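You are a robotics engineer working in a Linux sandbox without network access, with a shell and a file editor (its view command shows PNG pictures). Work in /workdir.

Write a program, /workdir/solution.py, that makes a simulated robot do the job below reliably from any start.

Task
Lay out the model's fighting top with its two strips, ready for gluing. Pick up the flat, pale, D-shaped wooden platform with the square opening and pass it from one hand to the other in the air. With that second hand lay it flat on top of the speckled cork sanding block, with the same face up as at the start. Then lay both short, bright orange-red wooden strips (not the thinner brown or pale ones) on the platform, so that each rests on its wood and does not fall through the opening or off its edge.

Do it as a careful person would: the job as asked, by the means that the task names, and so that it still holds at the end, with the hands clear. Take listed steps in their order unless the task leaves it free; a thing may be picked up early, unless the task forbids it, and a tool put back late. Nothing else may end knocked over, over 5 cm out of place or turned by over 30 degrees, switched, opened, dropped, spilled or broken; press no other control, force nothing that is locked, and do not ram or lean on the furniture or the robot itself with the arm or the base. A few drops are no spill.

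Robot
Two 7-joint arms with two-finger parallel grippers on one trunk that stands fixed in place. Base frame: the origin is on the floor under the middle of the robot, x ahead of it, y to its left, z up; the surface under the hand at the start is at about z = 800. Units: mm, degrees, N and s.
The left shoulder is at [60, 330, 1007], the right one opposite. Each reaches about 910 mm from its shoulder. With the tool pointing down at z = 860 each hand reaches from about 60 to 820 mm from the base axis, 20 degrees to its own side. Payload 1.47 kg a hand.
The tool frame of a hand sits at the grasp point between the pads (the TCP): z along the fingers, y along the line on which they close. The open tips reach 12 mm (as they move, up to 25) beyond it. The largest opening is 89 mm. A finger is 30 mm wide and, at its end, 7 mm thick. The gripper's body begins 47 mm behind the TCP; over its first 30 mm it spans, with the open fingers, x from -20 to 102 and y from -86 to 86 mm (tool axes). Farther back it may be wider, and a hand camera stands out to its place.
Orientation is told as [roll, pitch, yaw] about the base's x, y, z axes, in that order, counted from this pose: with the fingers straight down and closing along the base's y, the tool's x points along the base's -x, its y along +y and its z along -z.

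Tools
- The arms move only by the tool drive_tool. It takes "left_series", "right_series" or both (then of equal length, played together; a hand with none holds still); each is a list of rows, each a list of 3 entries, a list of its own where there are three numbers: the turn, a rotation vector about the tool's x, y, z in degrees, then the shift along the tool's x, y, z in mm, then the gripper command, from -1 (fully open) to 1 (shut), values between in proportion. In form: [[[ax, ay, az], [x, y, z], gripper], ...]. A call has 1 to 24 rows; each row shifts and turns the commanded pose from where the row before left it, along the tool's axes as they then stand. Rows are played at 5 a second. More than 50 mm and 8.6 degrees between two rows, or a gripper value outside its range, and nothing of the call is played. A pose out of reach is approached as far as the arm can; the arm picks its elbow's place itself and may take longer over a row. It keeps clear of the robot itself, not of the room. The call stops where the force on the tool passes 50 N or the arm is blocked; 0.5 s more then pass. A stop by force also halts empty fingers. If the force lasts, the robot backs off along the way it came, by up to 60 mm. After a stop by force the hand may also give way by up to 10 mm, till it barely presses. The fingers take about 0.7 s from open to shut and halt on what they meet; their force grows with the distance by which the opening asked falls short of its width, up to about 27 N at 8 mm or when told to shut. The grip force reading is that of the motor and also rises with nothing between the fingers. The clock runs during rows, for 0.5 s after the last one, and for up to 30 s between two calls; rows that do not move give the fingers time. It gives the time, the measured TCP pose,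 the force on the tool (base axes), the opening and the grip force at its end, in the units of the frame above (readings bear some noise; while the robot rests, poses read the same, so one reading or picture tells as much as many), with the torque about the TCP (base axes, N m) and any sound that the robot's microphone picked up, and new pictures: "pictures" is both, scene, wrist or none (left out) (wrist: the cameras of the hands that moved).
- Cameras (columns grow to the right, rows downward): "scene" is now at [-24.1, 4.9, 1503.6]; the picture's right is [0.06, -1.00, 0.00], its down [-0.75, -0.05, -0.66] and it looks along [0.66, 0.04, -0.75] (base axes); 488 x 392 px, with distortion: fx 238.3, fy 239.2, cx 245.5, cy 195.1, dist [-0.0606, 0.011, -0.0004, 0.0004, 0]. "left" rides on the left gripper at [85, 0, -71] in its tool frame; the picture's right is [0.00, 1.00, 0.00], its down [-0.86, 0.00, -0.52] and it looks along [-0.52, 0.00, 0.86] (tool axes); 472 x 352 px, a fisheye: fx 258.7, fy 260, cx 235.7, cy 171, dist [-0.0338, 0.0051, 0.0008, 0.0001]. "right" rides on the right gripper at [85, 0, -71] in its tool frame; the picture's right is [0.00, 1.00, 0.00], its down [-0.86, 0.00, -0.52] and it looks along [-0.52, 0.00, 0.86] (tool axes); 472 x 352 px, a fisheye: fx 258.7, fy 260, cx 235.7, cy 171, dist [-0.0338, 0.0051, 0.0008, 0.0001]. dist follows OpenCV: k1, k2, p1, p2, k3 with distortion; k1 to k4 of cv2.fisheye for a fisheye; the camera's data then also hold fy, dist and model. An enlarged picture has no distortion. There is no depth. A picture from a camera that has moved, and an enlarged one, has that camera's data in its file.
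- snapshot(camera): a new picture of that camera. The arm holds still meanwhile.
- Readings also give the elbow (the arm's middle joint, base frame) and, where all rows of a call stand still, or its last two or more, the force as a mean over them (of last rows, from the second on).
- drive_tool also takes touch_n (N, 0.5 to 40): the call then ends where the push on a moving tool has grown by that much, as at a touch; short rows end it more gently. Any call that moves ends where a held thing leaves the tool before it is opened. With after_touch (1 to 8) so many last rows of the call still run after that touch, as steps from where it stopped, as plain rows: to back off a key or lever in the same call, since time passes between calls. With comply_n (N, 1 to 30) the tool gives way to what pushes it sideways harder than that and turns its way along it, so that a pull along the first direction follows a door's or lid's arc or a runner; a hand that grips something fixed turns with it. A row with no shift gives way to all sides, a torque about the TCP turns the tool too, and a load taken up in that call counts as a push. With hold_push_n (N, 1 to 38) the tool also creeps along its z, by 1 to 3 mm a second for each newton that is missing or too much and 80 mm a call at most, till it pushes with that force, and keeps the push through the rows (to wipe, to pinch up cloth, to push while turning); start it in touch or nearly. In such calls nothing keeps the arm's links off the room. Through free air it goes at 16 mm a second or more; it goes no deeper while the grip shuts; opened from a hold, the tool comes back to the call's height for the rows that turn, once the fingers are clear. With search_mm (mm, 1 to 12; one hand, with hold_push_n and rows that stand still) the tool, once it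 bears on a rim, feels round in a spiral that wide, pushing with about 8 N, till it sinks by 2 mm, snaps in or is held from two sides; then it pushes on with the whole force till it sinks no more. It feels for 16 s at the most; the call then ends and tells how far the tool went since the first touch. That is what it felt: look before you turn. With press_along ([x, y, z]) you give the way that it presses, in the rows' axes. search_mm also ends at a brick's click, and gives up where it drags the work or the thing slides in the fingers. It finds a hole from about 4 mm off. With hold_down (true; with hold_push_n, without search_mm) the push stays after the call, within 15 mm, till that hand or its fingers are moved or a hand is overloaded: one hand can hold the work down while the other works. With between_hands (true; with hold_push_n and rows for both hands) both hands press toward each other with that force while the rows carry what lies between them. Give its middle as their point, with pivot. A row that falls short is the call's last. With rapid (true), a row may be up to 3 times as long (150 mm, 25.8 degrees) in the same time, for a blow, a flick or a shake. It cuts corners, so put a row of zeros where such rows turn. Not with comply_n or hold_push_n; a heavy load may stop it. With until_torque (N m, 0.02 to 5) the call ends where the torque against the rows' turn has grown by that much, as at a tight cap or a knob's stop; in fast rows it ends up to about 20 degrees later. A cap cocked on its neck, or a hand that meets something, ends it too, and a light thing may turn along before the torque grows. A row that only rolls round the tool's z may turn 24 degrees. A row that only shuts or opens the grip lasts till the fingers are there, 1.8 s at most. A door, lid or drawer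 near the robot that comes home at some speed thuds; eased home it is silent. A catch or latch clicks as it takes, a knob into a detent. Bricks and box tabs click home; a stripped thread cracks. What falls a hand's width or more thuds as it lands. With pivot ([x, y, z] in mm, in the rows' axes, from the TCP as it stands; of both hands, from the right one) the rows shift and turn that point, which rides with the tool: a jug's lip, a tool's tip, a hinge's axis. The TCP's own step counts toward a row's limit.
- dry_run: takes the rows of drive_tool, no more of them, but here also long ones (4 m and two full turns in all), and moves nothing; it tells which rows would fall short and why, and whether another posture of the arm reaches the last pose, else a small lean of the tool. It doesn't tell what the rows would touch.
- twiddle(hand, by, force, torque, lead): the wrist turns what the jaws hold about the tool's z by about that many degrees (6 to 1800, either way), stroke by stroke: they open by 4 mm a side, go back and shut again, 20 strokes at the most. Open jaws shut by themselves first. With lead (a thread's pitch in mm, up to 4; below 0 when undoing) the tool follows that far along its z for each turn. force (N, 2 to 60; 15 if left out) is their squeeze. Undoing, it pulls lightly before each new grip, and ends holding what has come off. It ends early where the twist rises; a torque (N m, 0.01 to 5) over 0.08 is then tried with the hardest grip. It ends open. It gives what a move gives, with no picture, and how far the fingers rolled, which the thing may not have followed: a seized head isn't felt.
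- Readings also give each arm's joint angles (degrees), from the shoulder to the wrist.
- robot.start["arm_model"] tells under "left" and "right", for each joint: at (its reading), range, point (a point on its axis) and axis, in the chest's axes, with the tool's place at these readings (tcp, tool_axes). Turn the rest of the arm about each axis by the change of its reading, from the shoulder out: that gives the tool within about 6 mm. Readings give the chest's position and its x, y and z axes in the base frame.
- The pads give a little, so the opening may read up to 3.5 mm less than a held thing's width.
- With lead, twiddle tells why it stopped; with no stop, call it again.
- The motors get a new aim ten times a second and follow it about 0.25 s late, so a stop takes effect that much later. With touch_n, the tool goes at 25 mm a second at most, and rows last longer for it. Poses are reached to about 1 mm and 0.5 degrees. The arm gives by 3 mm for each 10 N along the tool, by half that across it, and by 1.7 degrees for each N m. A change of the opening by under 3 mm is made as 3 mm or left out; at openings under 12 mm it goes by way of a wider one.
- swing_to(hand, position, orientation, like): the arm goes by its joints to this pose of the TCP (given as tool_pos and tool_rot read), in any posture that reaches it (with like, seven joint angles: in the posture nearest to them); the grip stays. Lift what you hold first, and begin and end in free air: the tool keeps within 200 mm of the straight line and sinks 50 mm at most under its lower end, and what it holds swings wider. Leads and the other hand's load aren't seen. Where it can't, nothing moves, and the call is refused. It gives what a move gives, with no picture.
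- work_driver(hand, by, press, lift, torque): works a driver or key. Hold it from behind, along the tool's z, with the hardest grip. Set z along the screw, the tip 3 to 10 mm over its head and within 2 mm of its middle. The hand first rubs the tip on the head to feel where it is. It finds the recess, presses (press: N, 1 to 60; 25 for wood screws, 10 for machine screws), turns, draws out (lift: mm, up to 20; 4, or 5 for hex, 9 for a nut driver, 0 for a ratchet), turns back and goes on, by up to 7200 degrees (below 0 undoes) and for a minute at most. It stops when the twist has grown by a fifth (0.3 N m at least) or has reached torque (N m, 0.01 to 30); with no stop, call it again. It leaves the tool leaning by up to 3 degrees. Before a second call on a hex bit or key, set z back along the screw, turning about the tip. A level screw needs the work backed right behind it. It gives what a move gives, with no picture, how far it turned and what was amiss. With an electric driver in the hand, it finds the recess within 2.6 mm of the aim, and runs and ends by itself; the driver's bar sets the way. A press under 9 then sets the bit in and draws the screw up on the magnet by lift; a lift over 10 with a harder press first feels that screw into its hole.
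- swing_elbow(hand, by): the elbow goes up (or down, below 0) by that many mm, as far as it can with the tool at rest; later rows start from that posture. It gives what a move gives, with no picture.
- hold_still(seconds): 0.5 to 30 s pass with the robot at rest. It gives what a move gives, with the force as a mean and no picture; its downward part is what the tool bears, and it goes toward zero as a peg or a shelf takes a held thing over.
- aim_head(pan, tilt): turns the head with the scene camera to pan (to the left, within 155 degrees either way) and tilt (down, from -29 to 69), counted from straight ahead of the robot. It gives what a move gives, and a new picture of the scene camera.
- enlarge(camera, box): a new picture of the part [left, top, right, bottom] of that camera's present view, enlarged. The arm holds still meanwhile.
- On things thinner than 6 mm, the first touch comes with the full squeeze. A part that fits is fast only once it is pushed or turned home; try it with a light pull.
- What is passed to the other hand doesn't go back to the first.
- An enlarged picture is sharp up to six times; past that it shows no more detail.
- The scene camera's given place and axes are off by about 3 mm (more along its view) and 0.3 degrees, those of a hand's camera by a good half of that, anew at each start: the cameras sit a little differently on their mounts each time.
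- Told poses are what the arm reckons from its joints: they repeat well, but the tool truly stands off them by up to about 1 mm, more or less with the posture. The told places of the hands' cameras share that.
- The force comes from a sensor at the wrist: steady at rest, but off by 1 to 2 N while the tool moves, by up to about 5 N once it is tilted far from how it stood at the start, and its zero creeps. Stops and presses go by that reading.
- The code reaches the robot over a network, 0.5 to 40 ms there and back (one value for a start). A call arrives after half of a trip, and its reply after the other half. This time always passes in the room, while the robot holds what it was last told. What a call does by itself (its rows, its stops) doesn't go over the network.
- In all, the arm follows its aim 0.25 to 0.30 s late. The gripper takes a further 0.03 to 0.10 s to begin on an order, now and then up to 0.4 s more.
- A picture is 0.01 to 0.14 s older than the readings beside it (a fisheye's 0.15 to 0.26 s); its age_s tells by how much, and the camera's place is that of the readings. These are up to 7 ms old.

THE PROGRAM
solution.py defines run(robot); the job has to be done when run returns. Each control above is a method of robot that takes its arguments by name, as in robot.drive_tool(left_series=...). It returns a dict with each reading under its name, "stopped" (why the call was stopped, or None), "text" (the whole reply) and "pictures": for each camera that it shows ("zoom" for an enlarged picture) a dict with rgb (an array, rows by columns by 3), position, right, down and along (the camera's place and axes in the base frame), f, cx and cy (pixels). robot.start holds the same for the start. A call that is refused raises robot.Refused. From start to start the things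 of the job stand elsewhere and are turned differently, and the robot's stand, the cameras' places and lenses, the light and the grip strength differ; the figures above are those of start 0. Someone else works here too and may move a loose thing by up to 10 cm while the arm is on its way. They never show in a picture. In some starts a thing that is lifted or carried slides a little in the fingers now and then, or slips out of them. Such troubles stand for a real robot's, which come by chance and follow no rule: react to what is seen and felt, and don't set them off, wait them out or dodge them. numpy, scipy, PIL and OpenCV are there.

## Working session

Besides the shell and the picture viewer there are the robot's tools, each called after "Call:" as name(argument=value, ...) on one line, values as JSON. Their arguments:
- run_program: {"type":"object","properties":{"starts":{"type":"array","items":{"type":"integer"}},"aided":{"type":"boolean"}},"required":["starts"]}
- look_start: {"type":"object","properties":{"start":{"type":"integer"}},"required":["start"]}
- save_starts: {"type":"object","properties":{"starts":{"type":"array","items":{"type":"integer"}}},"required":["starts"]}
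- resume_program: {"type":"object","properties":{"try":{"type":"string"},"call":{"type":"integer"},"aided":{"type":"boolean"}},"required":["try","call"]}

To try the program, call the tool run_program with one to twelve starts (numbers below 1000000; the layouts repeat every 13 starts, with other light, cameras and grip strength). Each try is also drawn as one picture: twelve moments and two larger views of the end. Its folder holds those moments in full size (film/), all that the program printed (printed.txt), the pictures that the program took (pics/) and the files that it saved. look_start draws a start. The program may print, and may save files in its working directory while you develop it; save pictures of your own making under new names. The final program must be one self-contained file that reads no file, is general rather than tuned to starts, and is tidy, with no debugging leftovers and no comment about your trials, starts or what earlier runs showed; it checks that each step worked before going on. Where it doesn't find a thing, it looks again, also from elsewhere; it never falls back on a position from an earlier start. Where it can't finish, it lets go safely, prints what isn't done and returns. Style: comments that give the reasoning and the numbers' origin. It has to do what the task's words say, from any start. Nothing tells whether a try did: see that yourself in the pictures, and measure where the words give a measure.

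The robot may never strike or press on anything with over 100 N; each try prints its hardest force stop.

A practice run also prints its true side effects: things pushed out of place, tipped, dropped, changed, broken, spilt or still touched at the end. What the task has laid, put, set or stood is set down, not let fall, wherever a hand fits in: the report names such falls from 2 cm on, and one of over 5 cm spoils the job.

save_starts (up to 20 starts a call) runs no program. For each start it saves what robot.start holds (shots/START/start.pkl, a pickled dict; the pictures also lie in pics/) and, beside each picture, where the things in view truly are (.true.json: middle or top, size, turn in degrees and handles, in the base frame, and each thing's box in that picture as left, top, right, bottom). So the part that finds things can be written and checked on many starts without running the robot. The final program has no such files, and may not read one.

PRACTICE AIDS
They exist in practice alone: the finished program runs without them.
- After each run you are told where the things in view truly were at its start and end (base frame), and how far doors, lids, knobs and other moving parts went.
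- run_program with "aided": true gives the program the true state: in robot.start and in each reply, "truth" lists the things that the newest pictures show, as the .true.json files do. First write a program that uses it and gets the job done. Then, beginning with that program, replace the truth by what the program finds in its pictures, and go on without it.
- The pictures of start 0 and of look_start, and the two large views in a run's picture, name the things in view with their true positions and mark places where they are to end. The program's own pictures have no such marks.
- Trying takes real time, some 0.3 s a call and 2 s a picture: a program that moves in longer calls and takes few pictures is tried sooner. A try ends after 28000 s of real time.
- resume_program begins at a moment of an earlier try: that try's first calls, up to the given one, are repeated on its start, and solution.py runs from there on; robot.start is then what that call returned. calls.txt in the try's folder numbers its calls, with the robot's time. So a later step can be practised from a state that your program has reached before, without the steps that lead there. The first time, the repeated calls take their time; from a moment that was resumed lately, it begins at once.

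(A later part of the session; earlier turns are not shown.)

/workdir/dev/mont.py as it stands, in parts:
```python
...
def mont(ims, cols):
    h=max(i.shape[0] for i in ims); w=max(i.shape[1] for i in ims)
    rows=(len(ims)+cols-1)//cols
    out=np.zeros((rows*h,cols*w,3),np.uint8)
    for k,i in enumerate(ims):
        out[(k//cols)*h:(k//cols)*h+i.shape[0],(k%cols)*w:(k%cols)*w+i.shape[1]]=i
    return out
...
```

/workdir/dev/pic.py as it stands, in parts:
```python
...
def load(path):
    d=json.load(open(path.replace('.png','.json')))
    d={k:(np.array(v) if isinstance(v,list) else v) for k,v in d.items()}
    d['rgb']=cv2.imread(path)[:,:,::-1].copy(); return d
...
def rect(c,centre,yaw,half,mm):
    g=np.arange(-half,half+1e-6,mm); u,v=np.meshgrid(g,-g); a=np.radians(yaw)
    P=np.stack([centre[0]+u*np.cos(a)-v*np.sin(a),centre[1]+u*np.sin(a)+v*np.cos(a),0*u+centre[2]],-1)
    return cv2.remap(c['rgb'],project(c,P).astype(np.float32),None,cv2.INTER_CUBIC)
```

View /workdir/dev/m1.png

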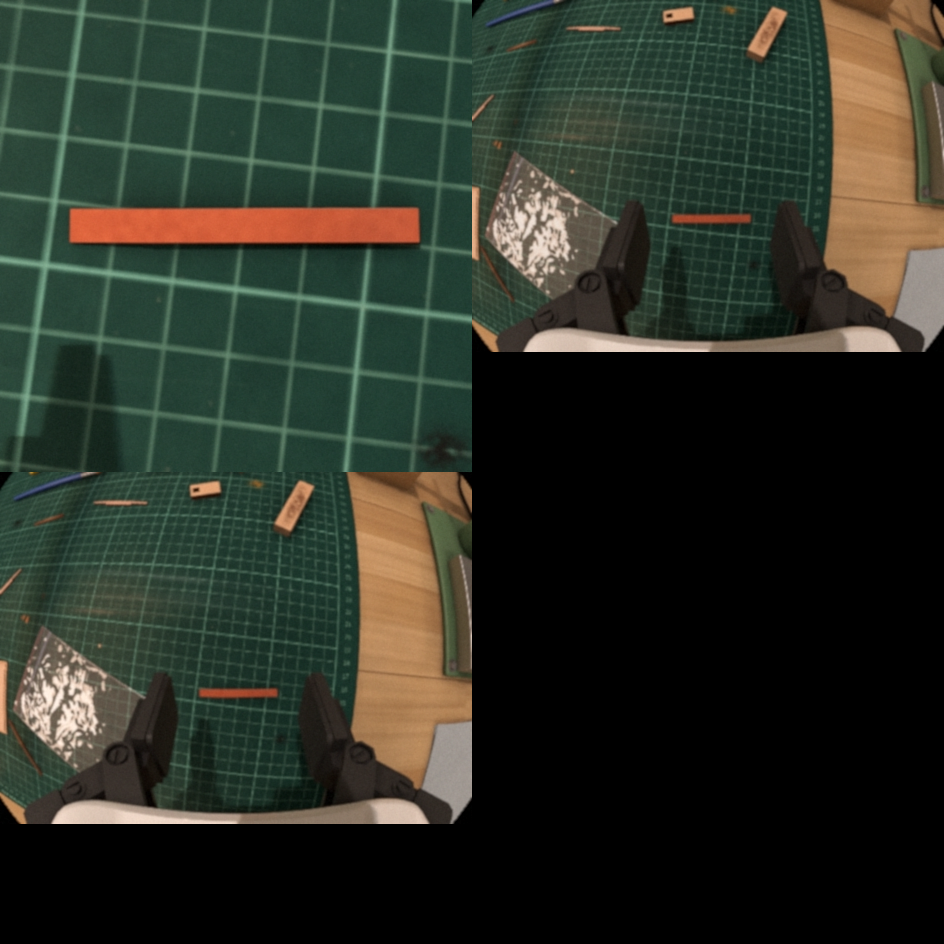

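```bash
cd /workdir; ls; ls dev runs; cat dev/lib0.py; cat dev/kin.py; cat dev/pic.py; cat dev/mont.py; cat dev/pr.sh
```

```text
dev
pics
runs
shots
solution.py
start0
dev:
kin.py
lib0.py
m1.png
mont.py
pic.py
pr.sh

runs:
002_start1
003_start1
004_start10
005_start10
006_start10
007_start10
007_start23
007_start3
008_start1
009_start1
import numpy as np, cv2, math
from scipy.spatial.transform import Rotation as Rot
R0=np.diag([-1.,1,-1])
def rot_of(rpy): return Rot.from_euler('xyz',rpy,degrees=True).as_matrix()@R0
def rpy_of(R): return Rot.from_matrix(R@R0.T).as_euler('xyz',degrees=True)
def rv(v): return Rot.from_rotvec(v,degrees=True).as_matrix()
def tool(yaw,tilt):
    "camera side (+x) toward azimuth yaw; fingers lean toward it by tilt"
    return rv([0,0,yaw+180])@R0@rv([0,tilt,0])
def grip_of(w): return float(np.clip(1-2*w/89,-1,1))
class B:
    def __init__(s,robot):
        s.r=robot; s.s=dict(robot.start); s.g={'left':-1,'right':-1}
    def call(s,n,**k):
        r=getattr(s.r,n)(**k); s.s.update(r); return r
    def pose(s,h): return np.array(s.s[h+'_tool_pos']),rot_of(s.s[h+'_tool_rot'])
    def rows(s,h,p,R,step=40,ang=7.5):
        p0,Ra=s.pose(h); p=np.array(p,float)
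        w=Rot.from_matrix(Ra.T@R).as_rotvec(degrees=True)
        n=max(1,math.ceil(np.linalg.norm(p-p0)/step),math.ceil(np.linalg.norm(w)/ang))
        return [[list(w/n),list((Ra@rv(w*i/n)).T@(p-p0)/n),s.g[h]] for i in range(n)]
    def go(s,h,p,R=None,step=40,**k):
        if R is None: R=s.pose(h)[1]
        for _ in range(6):
            rows=s.rows(h,p,R,step)
            r=s.call('drive_tool',**{h+'_series':rows[:24]},**k)
            if len(rows)<=24 or r['stopped']: break
        print('go',h,np.round(p,1),'->',r[h+'_tool_pos'],r[h+'_tool_rot'],r[h+'_joint angles'],r[h+'_contact_force'],r['stopped'])
        return r
    def grip(s,h,w):
        s.g[h]=grip_of(w); r=s.call('drive_tool',**{h+'_series':[[[0,0,0],[0,0,0],s.g[h]]]})
        print('grip',h,w,r[h+'_width'],r[h+'_gripper_force'],r[h+'_contact_force'],r[h+'_tool_pos'],r['stopped']); return r
    def zoom(s,cam,p,half):
        c=s.call('snapshot',camera=cam)['pictures'][cam]
        d=np.array(p)-c['position']; x=np.array([d@c['right'],d@c['down']])/(d@c['along'])
        u,v=x*c['f']+[c['cx'],c['cy']]
        return s.call('enlarge',camera=cam,box=[int(u-half),int(v-half),int(u+half),int(v+half)])
def tip(w): return 12.3+math.sqrt(55**2-(w/2-8.98)**2)-42.04
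def tcp(c,R,w,x=-15): return np.array(c)-R@[x,0,tip(w)]
def dirv(a): return np.array([math.cos(math.radians(a)),math.sin(math.radians(a)),0])
Z=np.array([0,0,1.])
def look(b,h,n=('fighting top',)):
    r=b.call('snapshot',camera=h)
    for t in r.get('truth',[]):
        if t['name'] in n: print('   T',{k:t[k] for k in t if k!='box'})
def still(b,h):
    r=b.call('hold_still',seconds=1); print('  still',r[h+'_tool_pos'],r[h+'_tool_rot'],r[h+'_width'],r[h+'_gripper_force'],r[h+'_contact_force'])
def T(b,name='fighting top',near=None):
    L=[t for t in b.s.get('truth',[]) if t['name']==name]
    if near is not None: L.sort(key=lambda t:np.linalg.norm(np.array(t['centre'])-near))
    return L[0] if L else None
def ts(t): return None if t is None else (t['centre'],t['yaw'],t['tilt'],t['foot_top_z'])
def wait(b,n=2,h='left'): return b.call('drive_tool',**{h+'_series':[[[0,0,0],[0,0,0],b.g[h]]]*n})
import numpy as np, pickle
from scipy.spatial.transform import Rotation as Rot
R0=np.diag([-1.,1,-1])
def rot_of(rpy): return Rot.from_euler('xyz',rpy,degrees=True).as_matrix()@R0
def rpy_of(R): return Rot.from_matrix(R@R0.T).as_euler('xyz',degrees=True)
def axang(a,t):
    x,y,z=a; c,s=np.cos(t),np.sin(t); k=1-c
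    return np.array([[c+x*x*k,x*y*k-z*s,x*z*k+y*s],[x*y*k+z*s,c+y*y*k,y*z*k-x*s],[x*z*k-y*s,y*z*k+x*s,c+z*z*k]])
class Arm:
    def __init__(s,start,hand):
        m=start['arm_model'][hand]; C=np.array(start['chest axes']).T; c=np.array(start['chest position'])
        s.at=np.array(m['at']); s.rng=np.array(m['range'])
        s.pt=np.array(m['point'])@C.T+c; s.ax=np.array(m['axis'])@C.T; s.ax/=np.linalg.norm(s.ax,axis=1)[:,None]
        s.tcp=C@np.array(m['tcp'])+c; s.R=C@np.array(m['tool_axes']).T
    def fk(s,q):
        R=np.eye(3); t=np.zeros(3); P=[];A=[]
        for p,a,d in zip(s.pt,s.ax,np.radians(np.asarray(q)-s.at)):
            P.append(R@p+t);A.append(R@a)
            r=axang(a,d); t=t+R@(p-r@p); R=R@r
        return R@s.tcp+t,R@s.R,np.array(P),np.array(A)
if __name__=='__main__':
    np.set_printoptions(precision=2,suppress=True)
    for k in (0,9):
        st=pickle.load(open(f'shots/{k}/start.pkl','rb'))
        for h in ('left','right'):
            a=Arm(st,h)
            p,R,P,A=a.fk(np.zeros(7)); print(h,p,'\n',R,'\n',np.c_[P,A])
    a=Arm(st,'left')
    print(a.fk([-157.1, -69.7, 157.4, 19.9, 21.3, 91.7, -164.8])[:2],a.fk([-85.1, 51.7, 131.8, 115.7, -36.5, 101.8, -128.4])[:2])
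import cv2, json, numpy as np
def load(path):
    d=json.load(open(path.replace('.png','.json')))
    d={k:(np.array(v) if isinstance(v,list) else v) for k,v in d.items()}
    d['rgb']=cv2.imread(path)[:,:,::-1].copy(); return d
def project(c,P):
    d=P-c['position']; x=d@c['right']; y=d@c['down']; z=d@c['along']
    m=c.get('model')
    if m=='fisheye':
        r=np.hypot(x,y)+1e-9; t=np.arctan2(r,z); k=c['dist']; t2=t*t
        s=t*(1+t2*(k[0]+t2*(k[1]+t2*(k[2]+t2*k[3]))))/r; x,y=x*s,y*s
    else:
        x,y=x/z,y/z
        if m=='radial':
            k=c['dist']; r2=x*x+y*y; s=1+r2*(k[0]+r2*(k[1]+r2*k[4]))
            x,y=x*s+2*k[2]*x*y+k[3]*(r2+2*x*x),y*s+k[2]*(r2+2*y*y)+2*k[3]*x*y
    return np.stack([x*c['f']+c['cx'],y*c.get('fy',c['f'])+c['cy']],-1)
def rect(c,centre,yaw,half,mm):
    g=np.arange(-half,half+1e-6,mm); u,v=np.meshgrid(g,-g); a=np.radians(yaw)
    P=np.stack([centre[0]+u*np.cos(a)-v*np.sin(a),centre[1]+u*np.sin(a)+v*np.cos(a),0*u+centre[2]],-1)
    return cv2.remap(c['rgb'],project(c,P).astype(np.float32),None,cv2.INTER_CUBIC)
import cv2, numpy as np, sys
def mont(ims, cols):
    h=max(i.shape[0] for i in ims); w=max(i.shape[1] for i in ims)
    rows=(len(ims)+cols-1)//cols
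    out=np.zeros((rows*h,cols*w,3),np.uint8)
    for k,i in enumerate(ims):
        out[(k//cols)*h:(k//cols)*h+i.shape[0],(k%cols)*w:(k%cols)*w+i.shape[1]]=i
    return out
if __name__=='__main__':
    cv2.imwrite(sys.argv[1],mont([cv2.imread(f) for f in sys.argv[3:]],int(sys.argv[2])))
sed -E "s/'size': \[[^]]*\], //; s/'name': //; s/stopped in row ([0-9]+).*changed by.*/TOUCH \1/; s/'(centre|yaw|tilt|foot_top_z)': //g" $1 | cut -c1-220
```

View /workdir/start0/pics/000_scene.png

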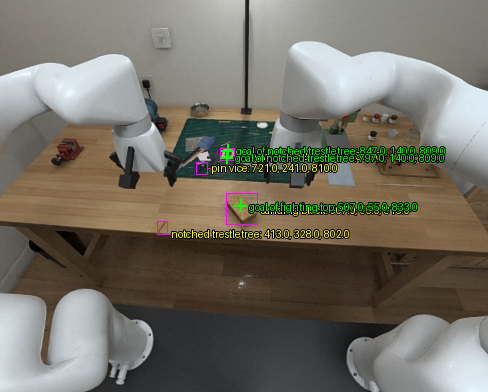

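```bash
cd /workdir; cat > /tmp/l.py <<'E'
import json,glob,numpy as np
for k in range(13):
    seen={}
    for s in range(k,53,13):
        for f in glob.glob(f'shots/{s}/pics/*.true.json'):
            d=json.load(open(f))
            L=d if isinstance(d,list) else d.get('things',d)
            for t in L:
                key=(t['name'],tuple(np.round(np.array(t.get('centre',t.get('top')))[:2]/10)))
                seen[key]=t
    print('---',k)
    for key,t in sorted(seen.items()):
        print('  ',t['name'],t.get('centre'),t.get('size'),t.get('yaw'))
E
python3 /tmp/l.py | head -150; ls shots/0 shots/0/pics; ls runs/009_start1 runs/009_start1/pics | head -40
```

```text
--- 0
   black bottle cap [789.0, 225.0, 807.0] [15.0, 15.0, 7.0] -90.0
   fighting top [822.0, 140.0, 805.0] [57.0, 74.0, 3.0] 86.0
   flat marker [807.0, 303.0, 807.0] [112.0, 12.0, 6.0] 156.0
   glue tube [748.0, 256.0, 807.0] [18.0, 12.0, 43.0] -141.0
   lime strip [806.0, 282.0, 804.0] [190.0, 6.0, 3.0] 151.0
   marker cap [755.0, 326.0, 807.0] [24.0, 13.0, 7.0] 156.0
   nail file [782.0, 199.0, 805.0] [178.0, 19.0, 3.0] -12.0
   narrow lime strip [824.0, 265.0, 804.0] [150.0, 4.0, 3.0] 151.0
   notched trestletree [413.0, 328.0, 802.0] [54.0, 5.0, 3.0] 162.0
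   notched trestletree [732.0, -151.0, 805.0] [54.0, 5.0, 3.0] -131.0
   paper scrap [795.0, 248.0, 804.0] None None
   pin vice [721.0, 241.0, 810.0] [81.0, 14.0, 14.0] -22.0
   sanding block [507.0, 55.0, 815.0] [110.0, 62.0, 30.0] 39.0
   steel rule [761.0, 320.0, 803.0] [156.0, 16.0, 1.0] 151.0
   walnut batten [741.0, 87.0, 804.0] [66.0, 3.0, 2.0] -129.0
--- 1
   black bottle cap [739.0, 175.0, 807.0] [15.0, 15.0, 7.0] -90.0
   cotton rag [690.0, -398.0, 801.0] None None
   empty zip bag [746.0, -20.0, 804.0] None None
   fighting top [731.0, 97.0, 805.0] [57.0, 74.0, 3.0] -86.0
   flat marker [757.0, 253.0, 807.0] [112.0, 12.0, 6.0] 156.0
   glue tube [698.0, 206.0, 807.0] [18.0, 12.0, 43.0] -141.0
   glue tube cap [686.0, 221.0, 810.0] [9.0, 9.0, 12.0] -141.0
   lime strip [756.0, 232.0, 804.0] [190.0, 6.0, 3.0] 151.0
   marker cap [705.0, 276.0, 807.0] [24.0, 13.0, 7.0] 156.0
   nail file [732.0, 149.0, 805.0] [178.0, 19.0, 3.0] -12.0
   narrow lime strip [774.0, 215.0, 804.0] [150.0, 4.0, 3.0] 151.0
   notched trestletree [550.0, -52.0, 802.0] [54.0, 5.0, 3.0] -150.0
   notched trestletree [782.0, -160.0, 805.0] [54.0, 5.0, 3.0] 97.0
   paper scrap [745.0, 198.0, 804.0] None None
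   pin vice [671.0, 191.0, 810.0] [81.0, 14.0, 14.0] -22.0
   sanding block [432.0, 45.0, 815.0] [110.0, 62.0, 30.0] 147.0
   steel rule [711.0, 270.0, 803.0] [156.0, 16.0, 1.0] 151.0
   walnut batten [691.0, 37.0, 804.0] [66.0, 3.0, 2.0] -129.0
--- 2
   fighting top [831.0, 97.0, 805.0] [57.0, 74.0, 3.0] -86.0
   glue tube [798.0, 206.0, 807.0] [18.0, 12.0, 43.0] -141.0
   marker cap [805.0, 276.0, 807.0] [24.0, 13.0, 7.0] 156.0
   nail file [832.0, 149.0, 805.0] [178.0, 19.0, 3.0] -12.0
   notched trestletree [491.0, 46.0, 802.0] [54.0, 5.0, 3.0] -115.0
   notched trestletree [745.0, -197.0, 805.0] [54.0, 5.0, 3.0] -6.0
   pin vice [771.0, 191.0, 810.0] [81.0, 14.0, 14.0] -22.0
   sanding block [570.0, -103.0, 815.0] [110.0, 62.0, 30.0] -10.0
   steel rule [811.0, 270.0, 803.0] [156.0, 16.0, 1.0] 151.0
   walnut batten [791.0, 37.0, 804.0] [66.0, 3.0, 2.0] -129.0
--- 3
   black bottle cap [789.0, 175.0, 807.0] [15.0, 15.0, 7.0] -90.0
   cotton rag [740.0, -398.0, 801.0] None None
   fighting top [781.0, 97.0, 805.0] [57.0, 74.0, 3.0] -86.0
   flat marker [807.0, 253.0, 807.0] [112.0, 12.0, 6.0] 156.0
   glue tube [748.0, 206.0, 807.0] [18.0, 12.0, 43.0] -141.0
   glue tube cap [736.0, 221.0, 810.0] [9.0, 9.0, 12.0] -141.0
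   lime strip [806.0, 232.0, 804.0] [190.0, 6.0, 3.0] 151.0
   marker cap [755.0, 276.0, 807.0] [24.0, 13.0, 7.0] 156.0
   nail file [782.0, 149.0, 805.0] [178.0, 19.0, 3.0] -12.0
   narrow lime strip [824.0, 215.0, 804.0] [150.0, 4.0, 3.0] 151.0
   notched trestletree [423.0, 227.0, 802.0] [54.0, 5.0, 3.0] -100.0
   notched trestletree [775.0, -166.0, 805.0] [54.0, 5.0, 3.0] 65.0
   paper scrap [795.0, 198.0, 804.0] None None
   pin vice [721.0, 191.0, 810.0] [81.0, 14.0, 14.0] -22.0
   sanding block [438.0, -43.0, 815.0] [110.0, 62.0, 30.0] -119.0
   steel rule [761.0, 270.0, 803.0] [156.0, 16.0, 1.0] 151.0
--- 4
   black bottle cap [789.0, 175.0, 807.0] [15.0, 15.0, 7.0] -90.0
   cotton rag [740.0, -398.0, 801.0] None None
   empty zip bag [796.0, -20.0, 804.0] None None
   fighting top [781.0, 97.0, 805.0] [57.0, 74.0, 3.0] -86.0
   flat marker [807.0, 253.0, 807.0] [112.0, 12.0, 6.0] 156.0
   glue tube [748.0, 206.0, 807.0] [18.0, 12.0, 43.0] -141.0
   lime strip [806.0, 232.0, 804.0] [190.0, 6.0, 3.0] 151.0
   marker cap [755.0, 277.0, 807.0] [24.0, 13.0, 7.0] 156.0
   nail file [782.0, 149.0, 805.0] [178.0, 19.0, 3.0] -12.0
   notched trestletree [585.0, 405.0, 802.0] [54.0, 5.0, 3.0] -116.0
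   notched trestletree [887.0, -166.0, 805.0] [54.0, 5.0, 3.0] 91.0
   paper scrap [795.0, 198.0, 804.0] None None
   pin vice [721.0, 191.0, 810.0] [81.0, 14.0, 14.0] -22.0
   sanding block [452.0, -43.0, 815.0] [110.0, 62.0, 30.0] -163.0
   steel rule [761.0, 270.0, 803.0] [156.0, 16.0, 1.0] 151.0
   walnut batten [741.0, 37.0, 804.0] [66.0, 3.0, 2.0] -129.0
--- 5
   black bottle cap [789.0, 175.0, 807.0] [15.0, 15.0, 7.0] -90.0
   cotton rag [740.0, -398.0, 801.0] None None
   fighting top [781.0, 97.0, 805.0] [57.0, 74.0, 3.0] -86.0
   glue tube [748.0, 206.0, 807.0] [18.0, 12.0, 43.0] -141.0
   lime strip [806.0, 232.0, 804.0] [190.0, 6.0, 3.0] 151.0
   marker cap [755.0, 276.0, 807.0] [24.0, 13.0, 7.0] 156.0
   nail file [782.0, 149.0, 805.0] [178.0, 19.0, 3.0] -12.0
   notched trestletree [456.0, -28.0, 802.0] [54.0, 5.0, 3.0] -78.0
   notched trestletree [921.0, -221.0, 805.0] [54.0, 5.0, 3.0] 24.0
   paper scrap [795.0, 198.0, 804.0] None None
   pin vice [721.0, 191.0, 810.0] [81.0, 14.0, 14.0] -22.0
   sanding block [464.0, -134.0, 815.0] [110.0, 62.0, 30.0] -180.0
   steel rule [761.0, 270.0, 803.0] [156.0, 16.0, 1.0] 151.0
   vice jaw [763.0, 840.0, 844.0] None None
   vice knob [696.0, 840.0, 830.0] None None
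   walnut batten [741.0, 37.0, 804.0] [66.0, 3.0, 2.0] -129.0
--- 6
   black bottle cap [739.0, 175.0, 807.0] [15.0, 15.0, 7.0] -90.0
   cotton rag [690.0, -398.0, 801.0] None None
   empty zip bag [746.0, -20.0, 804.0] None None
   fighting top [731.0, 97.0, 805.0] [57.0, 74.0, 3.0] -86.0
   flat marker [757.0, 253.0, 807.0] [112.0, 12.0, 6.0] 156.0
   glue tube [698.0, 206.0, 807.0] [18.0, 12.0, 43.0] -141.0
   glue tube cap [686.0, 221.0, 810.0] [9.0, 9.0, 12.0] -141.0
   lime strip [756.0, 232.0, 804.0] [190.0, 6.0, 3.0] 151.0
   marker cap [705.0, 276.0, 807.0] [24.0, 13.0, 7.0] 156.0
   nail file [732.0, 149.0, 805.0] [178.0, 19.0, 3.0] -12.0
   narrow lime strip [774.0, 215.0, 804.0] [150.0, 4.0, 3.0] 151.0
   notched trestletree [471.0, 221.0, 802.0] [54.0, 5.0, 3.0] 79.0
   notched trestletree [710.0, -143.0, 805.0] [54.0, 5.0, 3.0] 113.0
   paper scrap [745.0, 198.0, 804.0] None None
   pin vice [671.0, 191.0, 810.0] [81.0, 14.0, 14.0] -22.0
   sanding block [523.0, -161.0, 815.0] [110.0, 62.0, 30.0] 104.0
   steel rule [711.0, 270.0, 803.0] [156.0, 16.0, 1.0] 151.0
   walnut batten [691.0, 37.0, 804.0] [66.0, 3.0, 2.0] -129.0
--- 7
   black bottle cap [739.0, 175.0, 807.0] [15.0, 15.0, 7.0] -90.0
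   cotton rag [690.0, -398.0, 801.0] None None
   empty zip bag [746.0, -20.0, 804.0] None None
   fighting top [731.0, 97.0, 805.0] [57.0, 74.0, 3.0] -86.0
   flat marker [757.0, 253.0, 807.0] [112.0, 12.0, 6.0] 156.0
   glue tube [698.0, 206.0, 807.0] [18.0, 12.0, 43.0] -141.0
   glue tube cap [686.0, 221.0, 810.0] [9.0, 9.0, 12.0] -141.0
   lime strip [756.0, 232.0, 804.0] [190.0, 6.0, 3.0] 151.0
   marker cap [705.0, 276.0, 807.0] [24.0, 13.0, 7.0] 156.0
   nail file [732.0, 149.0, 805.0] [178.0, 19.0, 3.0] -12.0
   narrow lime strip [774.0, 215.0, 804.0] [150.0, 4.0, 3.0] 151.0
   notched trestletree [356.0, 127.0, 802.0] [54.0, 5.0, 3.0] -83.0
   paper scrap [745.0, 198.0, 804.0] None None
   pin vice [671.0, 191.0, 810.0] [81.0, 14.0, 14.0] -22.0
   sanding block [511.0, 12.0, 815.0] [110.0, 62.0, 30.0] 5.0
   steel rule [711.0, 270.0, 803.0] [156.0, 16.0, 1.0] 151.0
   walnut batten [691.0, 37.0, 804.0] [66.0, 3.0, 2.0] -129.0
--- 8
   cotton rag [740.0, -398.0, 801.0] None None
   empty zip bag [796.0, -20.0, 804.0] None None
   fighting top [781.0, 97.0, 805.0] [57.0, 74.0, 3.0] -86.0
   glue tube [748.0, 206.0, 807.0] [18.0, 12.0, 43.0] -141.0
   glue tube cap [736.0, 221.0, 810.0] [9.0, 9.0, 12.0] -141.0
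   marker cap [755.0, 276.0, 807.0] [24.0, 13.0, 7.0] 156.0
   notched trestletree [485.0, 188.0, 802.0] [54.0, 5.0, 3.0] 74.0
   notched trestletree [774.0, -227.0, 805.0] [54.0, 5.0, 3.0] -168.0
   pin vice [721.0, 191.0, 810.0] [81.0, 14.0, 14.0] -22.0
   sanding block [445.0, -91.0, 815.0] [110.0, 62.0, 30.0] -99.0
   walnut batten [741.0, 37.0, 804.0] [66.0, 3.0, 2.0] -129.0
--- 9
   black bottle cap [434.0, 682.0, 807.0] [15.0, 15.0, 7.0] -45.0
   empty zip bag [577.0, 549.0, 804.0] None None
   fighting top [483.0, 621.0, 805.0] [57.0, 74.0, 3.0] -41.0
shots/0:
pics
start.pkl

shots/0/pics:
000_left.json
000_left.png
000_left.true.json
000_right.json
000_right.png
000_right.true.json
000_scene.json
000_scene.png
000_scene.true.json
runs/009_start1:
calls.txt
film
film.png
pics
printed.txt
solution.py

runs/009_start1/pics:
000_left.json
000_left.png
000_right.json
000_right.png
000_scene.json
000_scene.png
006_right.json
006_right.png
007_zoom.json
007_zoom.png
008_right.json
008_right.png
```

```bash
cd /workdir; python3 /tmp/l.py | grep -E '^---|fighting|trestle|sanding' | tail -24; ls pics; python3 dev/mont.py /tmp/m.png 3 shots/1/pics/000_scene.png shots/1/pics/000_left.png shots/1/pics/000_right.png shots/9/pics/000_scene.png shots/9/pics/000_left.png shots/9/pics/000_right.png; cat runs/009_start1/calls.txt | head -30
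```

```text
   fighting top [781.0, 97.0, 805.0] [57.0, 74.0, 3.0] -86.0
   notched trestletree [485.0, 188.0, 802.0] [54.0, 5.0, 3.0] 74.0
   notched trestletree [774.0, -227.0, 805.0] [54.0, 5.0, 3.0] -168.0
   sanding block [445.0, -91.0, 815.0] [110.0, 62.0, 30.0] -99.0
--- 9
   fighting top [483.0, 621.0, 805.0] [57.0, 74.0, 3.0] -41.0
   notched trestletree [123.0, 467.0, 802.0] [54.0, 5.0, 3.0] 171.0
   notched trestletree [786.0, 495.0, 805.0] [54.0, 5.0, 3.0] -158.0
   sanding block [374.0, 303.0, 815.0] [110.0, 62.0, 30.0] 90.0
--- 10
   fighting top [781.0, 97.0, 805.0] [57.0, 74.0, 3.0] -86.0
   notched trestletree [471.0, 366.0, 802.0] [54.0, 5.0, 3.0] 180.0
   notched trestletree [705.0, -178.0, 805.0] [54.0, 5.0, 3.0] -155.0
   sanding block [451.0, 42.0, 815.0] [110.0, 62.0, 30.0] -167.0
--- 11
   fighting top [731.0, 147.0, 805.0] [57.0, 74.0, 3.0] -86.0
   notched trestletree [442.0, 9.0, 802.0] [54.0, 5.0, 3.0] -49.0
   notched trestletree [743.0, -107.0, 805.0] [54.0, 5.0, 3.0] -173.0
   sanding block [453.0, 105.0, 815.0] [110.0, 62.0, 30.0] -26.0
--- 12
   fighting top [389.0, 573.0, 805.0] [57.0, 74.0, 3.0] -135.0
   notched trestletree [246.0, 368.0, 802.0] [54.0, 5.0, 3.0] -34.0
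   notched trestletree [716.0, 500.0, 805.0] [54.0, 5.0, 3.0] -105.0
   sanding block [374.0, 408.0, 815.0] [110.0, 62.0, 30.0] -120.0
1 3.2 s drive_tool
2 6.1 s drive_tool
3 7.3 s drive_tool
4 8.9 s drive_tool
5 8.9 s snapshot
6 8.9 s enlarge
7 8.9 s snapshot
8 10.3 s drive_tool
9 12.2 s drive_tool
10 13.2 s drive_tool
11 14.1 s drive_tool
12 15.1 s drive_tool
13 16.2 s drive_tool
14 18.7 s hold_still
15 19.5 s drive_tool
16 20.4 s drive_tool
17 21.2 s drive_tool
18 23.4 s drive_tool
19 25.4 s drive_tool
20 26.4 s drive_tool
21 27.5 s drive_tool
22 28.5 s drive_tool
23 29.8 s drive_tool
24 32.3 s hold_still
25 33.1 s drive_tool
26 34.8 s drive_tool
27 35.6 s drive_tool
28 36.6 s drive_tool
29 38.5 s drive_tool
30 39.4 s drive_tool
```

View /tmp/m.png

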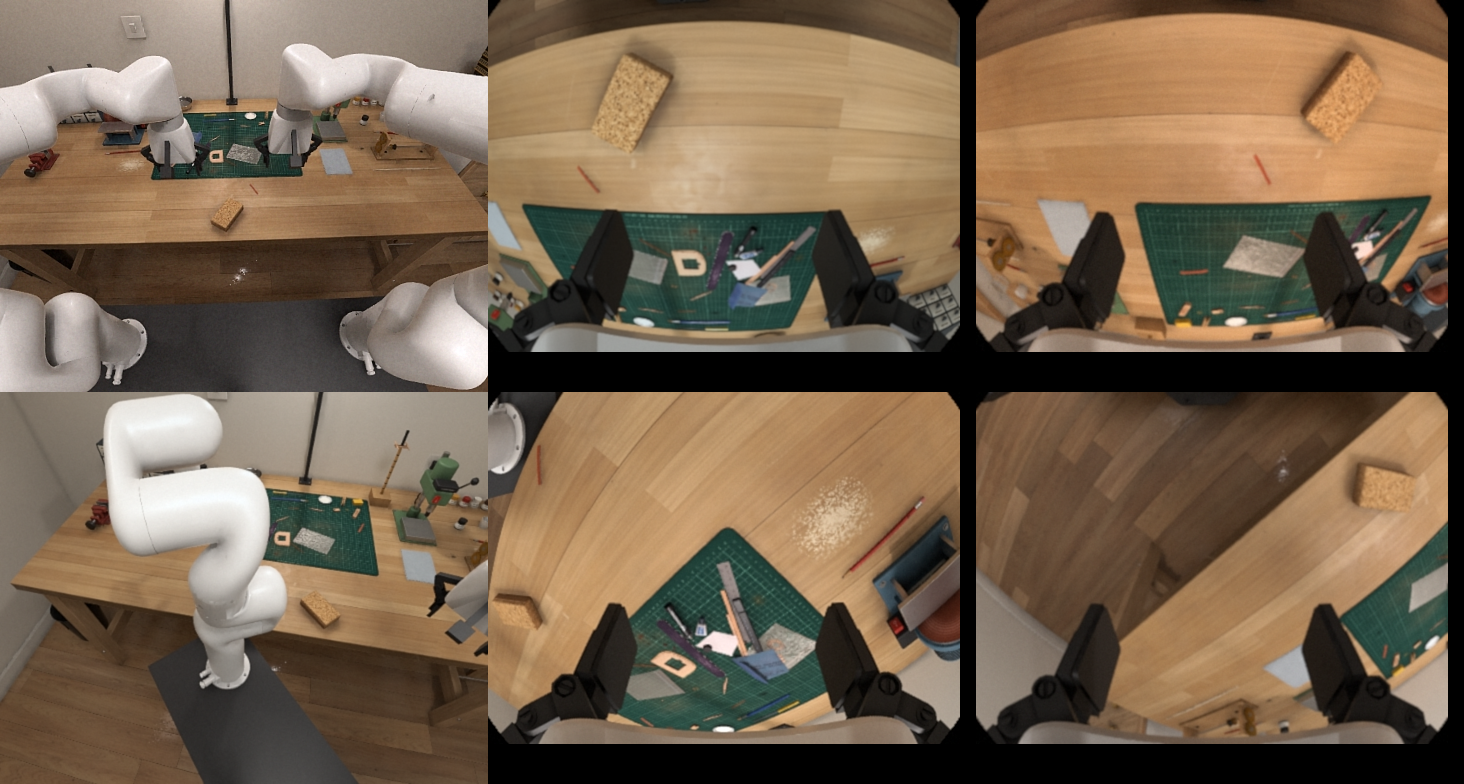

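```bash
cd /workdir; cat > /tmp/c.py <<'E'
import sys; sys.path.insert(0,'dev')
from pic import *; from mont import mont
import glob
ims={'notched trestletree':[], 'sanding block':[], 'fighting top':[]}
for s in range(53):
    for cam in ('left','right'):
        f=f'shots/{s}/pics/000_{cam}.png'; c=load(f)
        d=json.load(open(f.replace('.png','.true.json')))
        L=d if isinstance(d,list) else d['things']
        for t in L:
            if t['name'] in ims:
                p=np.array(t['centre']); p[2]+=t['size'][2]/2
                im=rect(c,p,t['yaw'],80,1.0)[:,:,::-1].copy()
                cv2.putText(im,f'{s}{cam[0]}',(2,12),0,0.4,(255,255,255),1)
                ims[t['name']].append(im)
for k,v in ims.items():
    print(k,len(v)); cv2.imwrite(f'/tmp/{k.split()[0]}.png',mont(v[:70],10))
E
python3 /tmp/c.py
```

```text
notched trestletree 194
sanding block 106
fighting top 106
```

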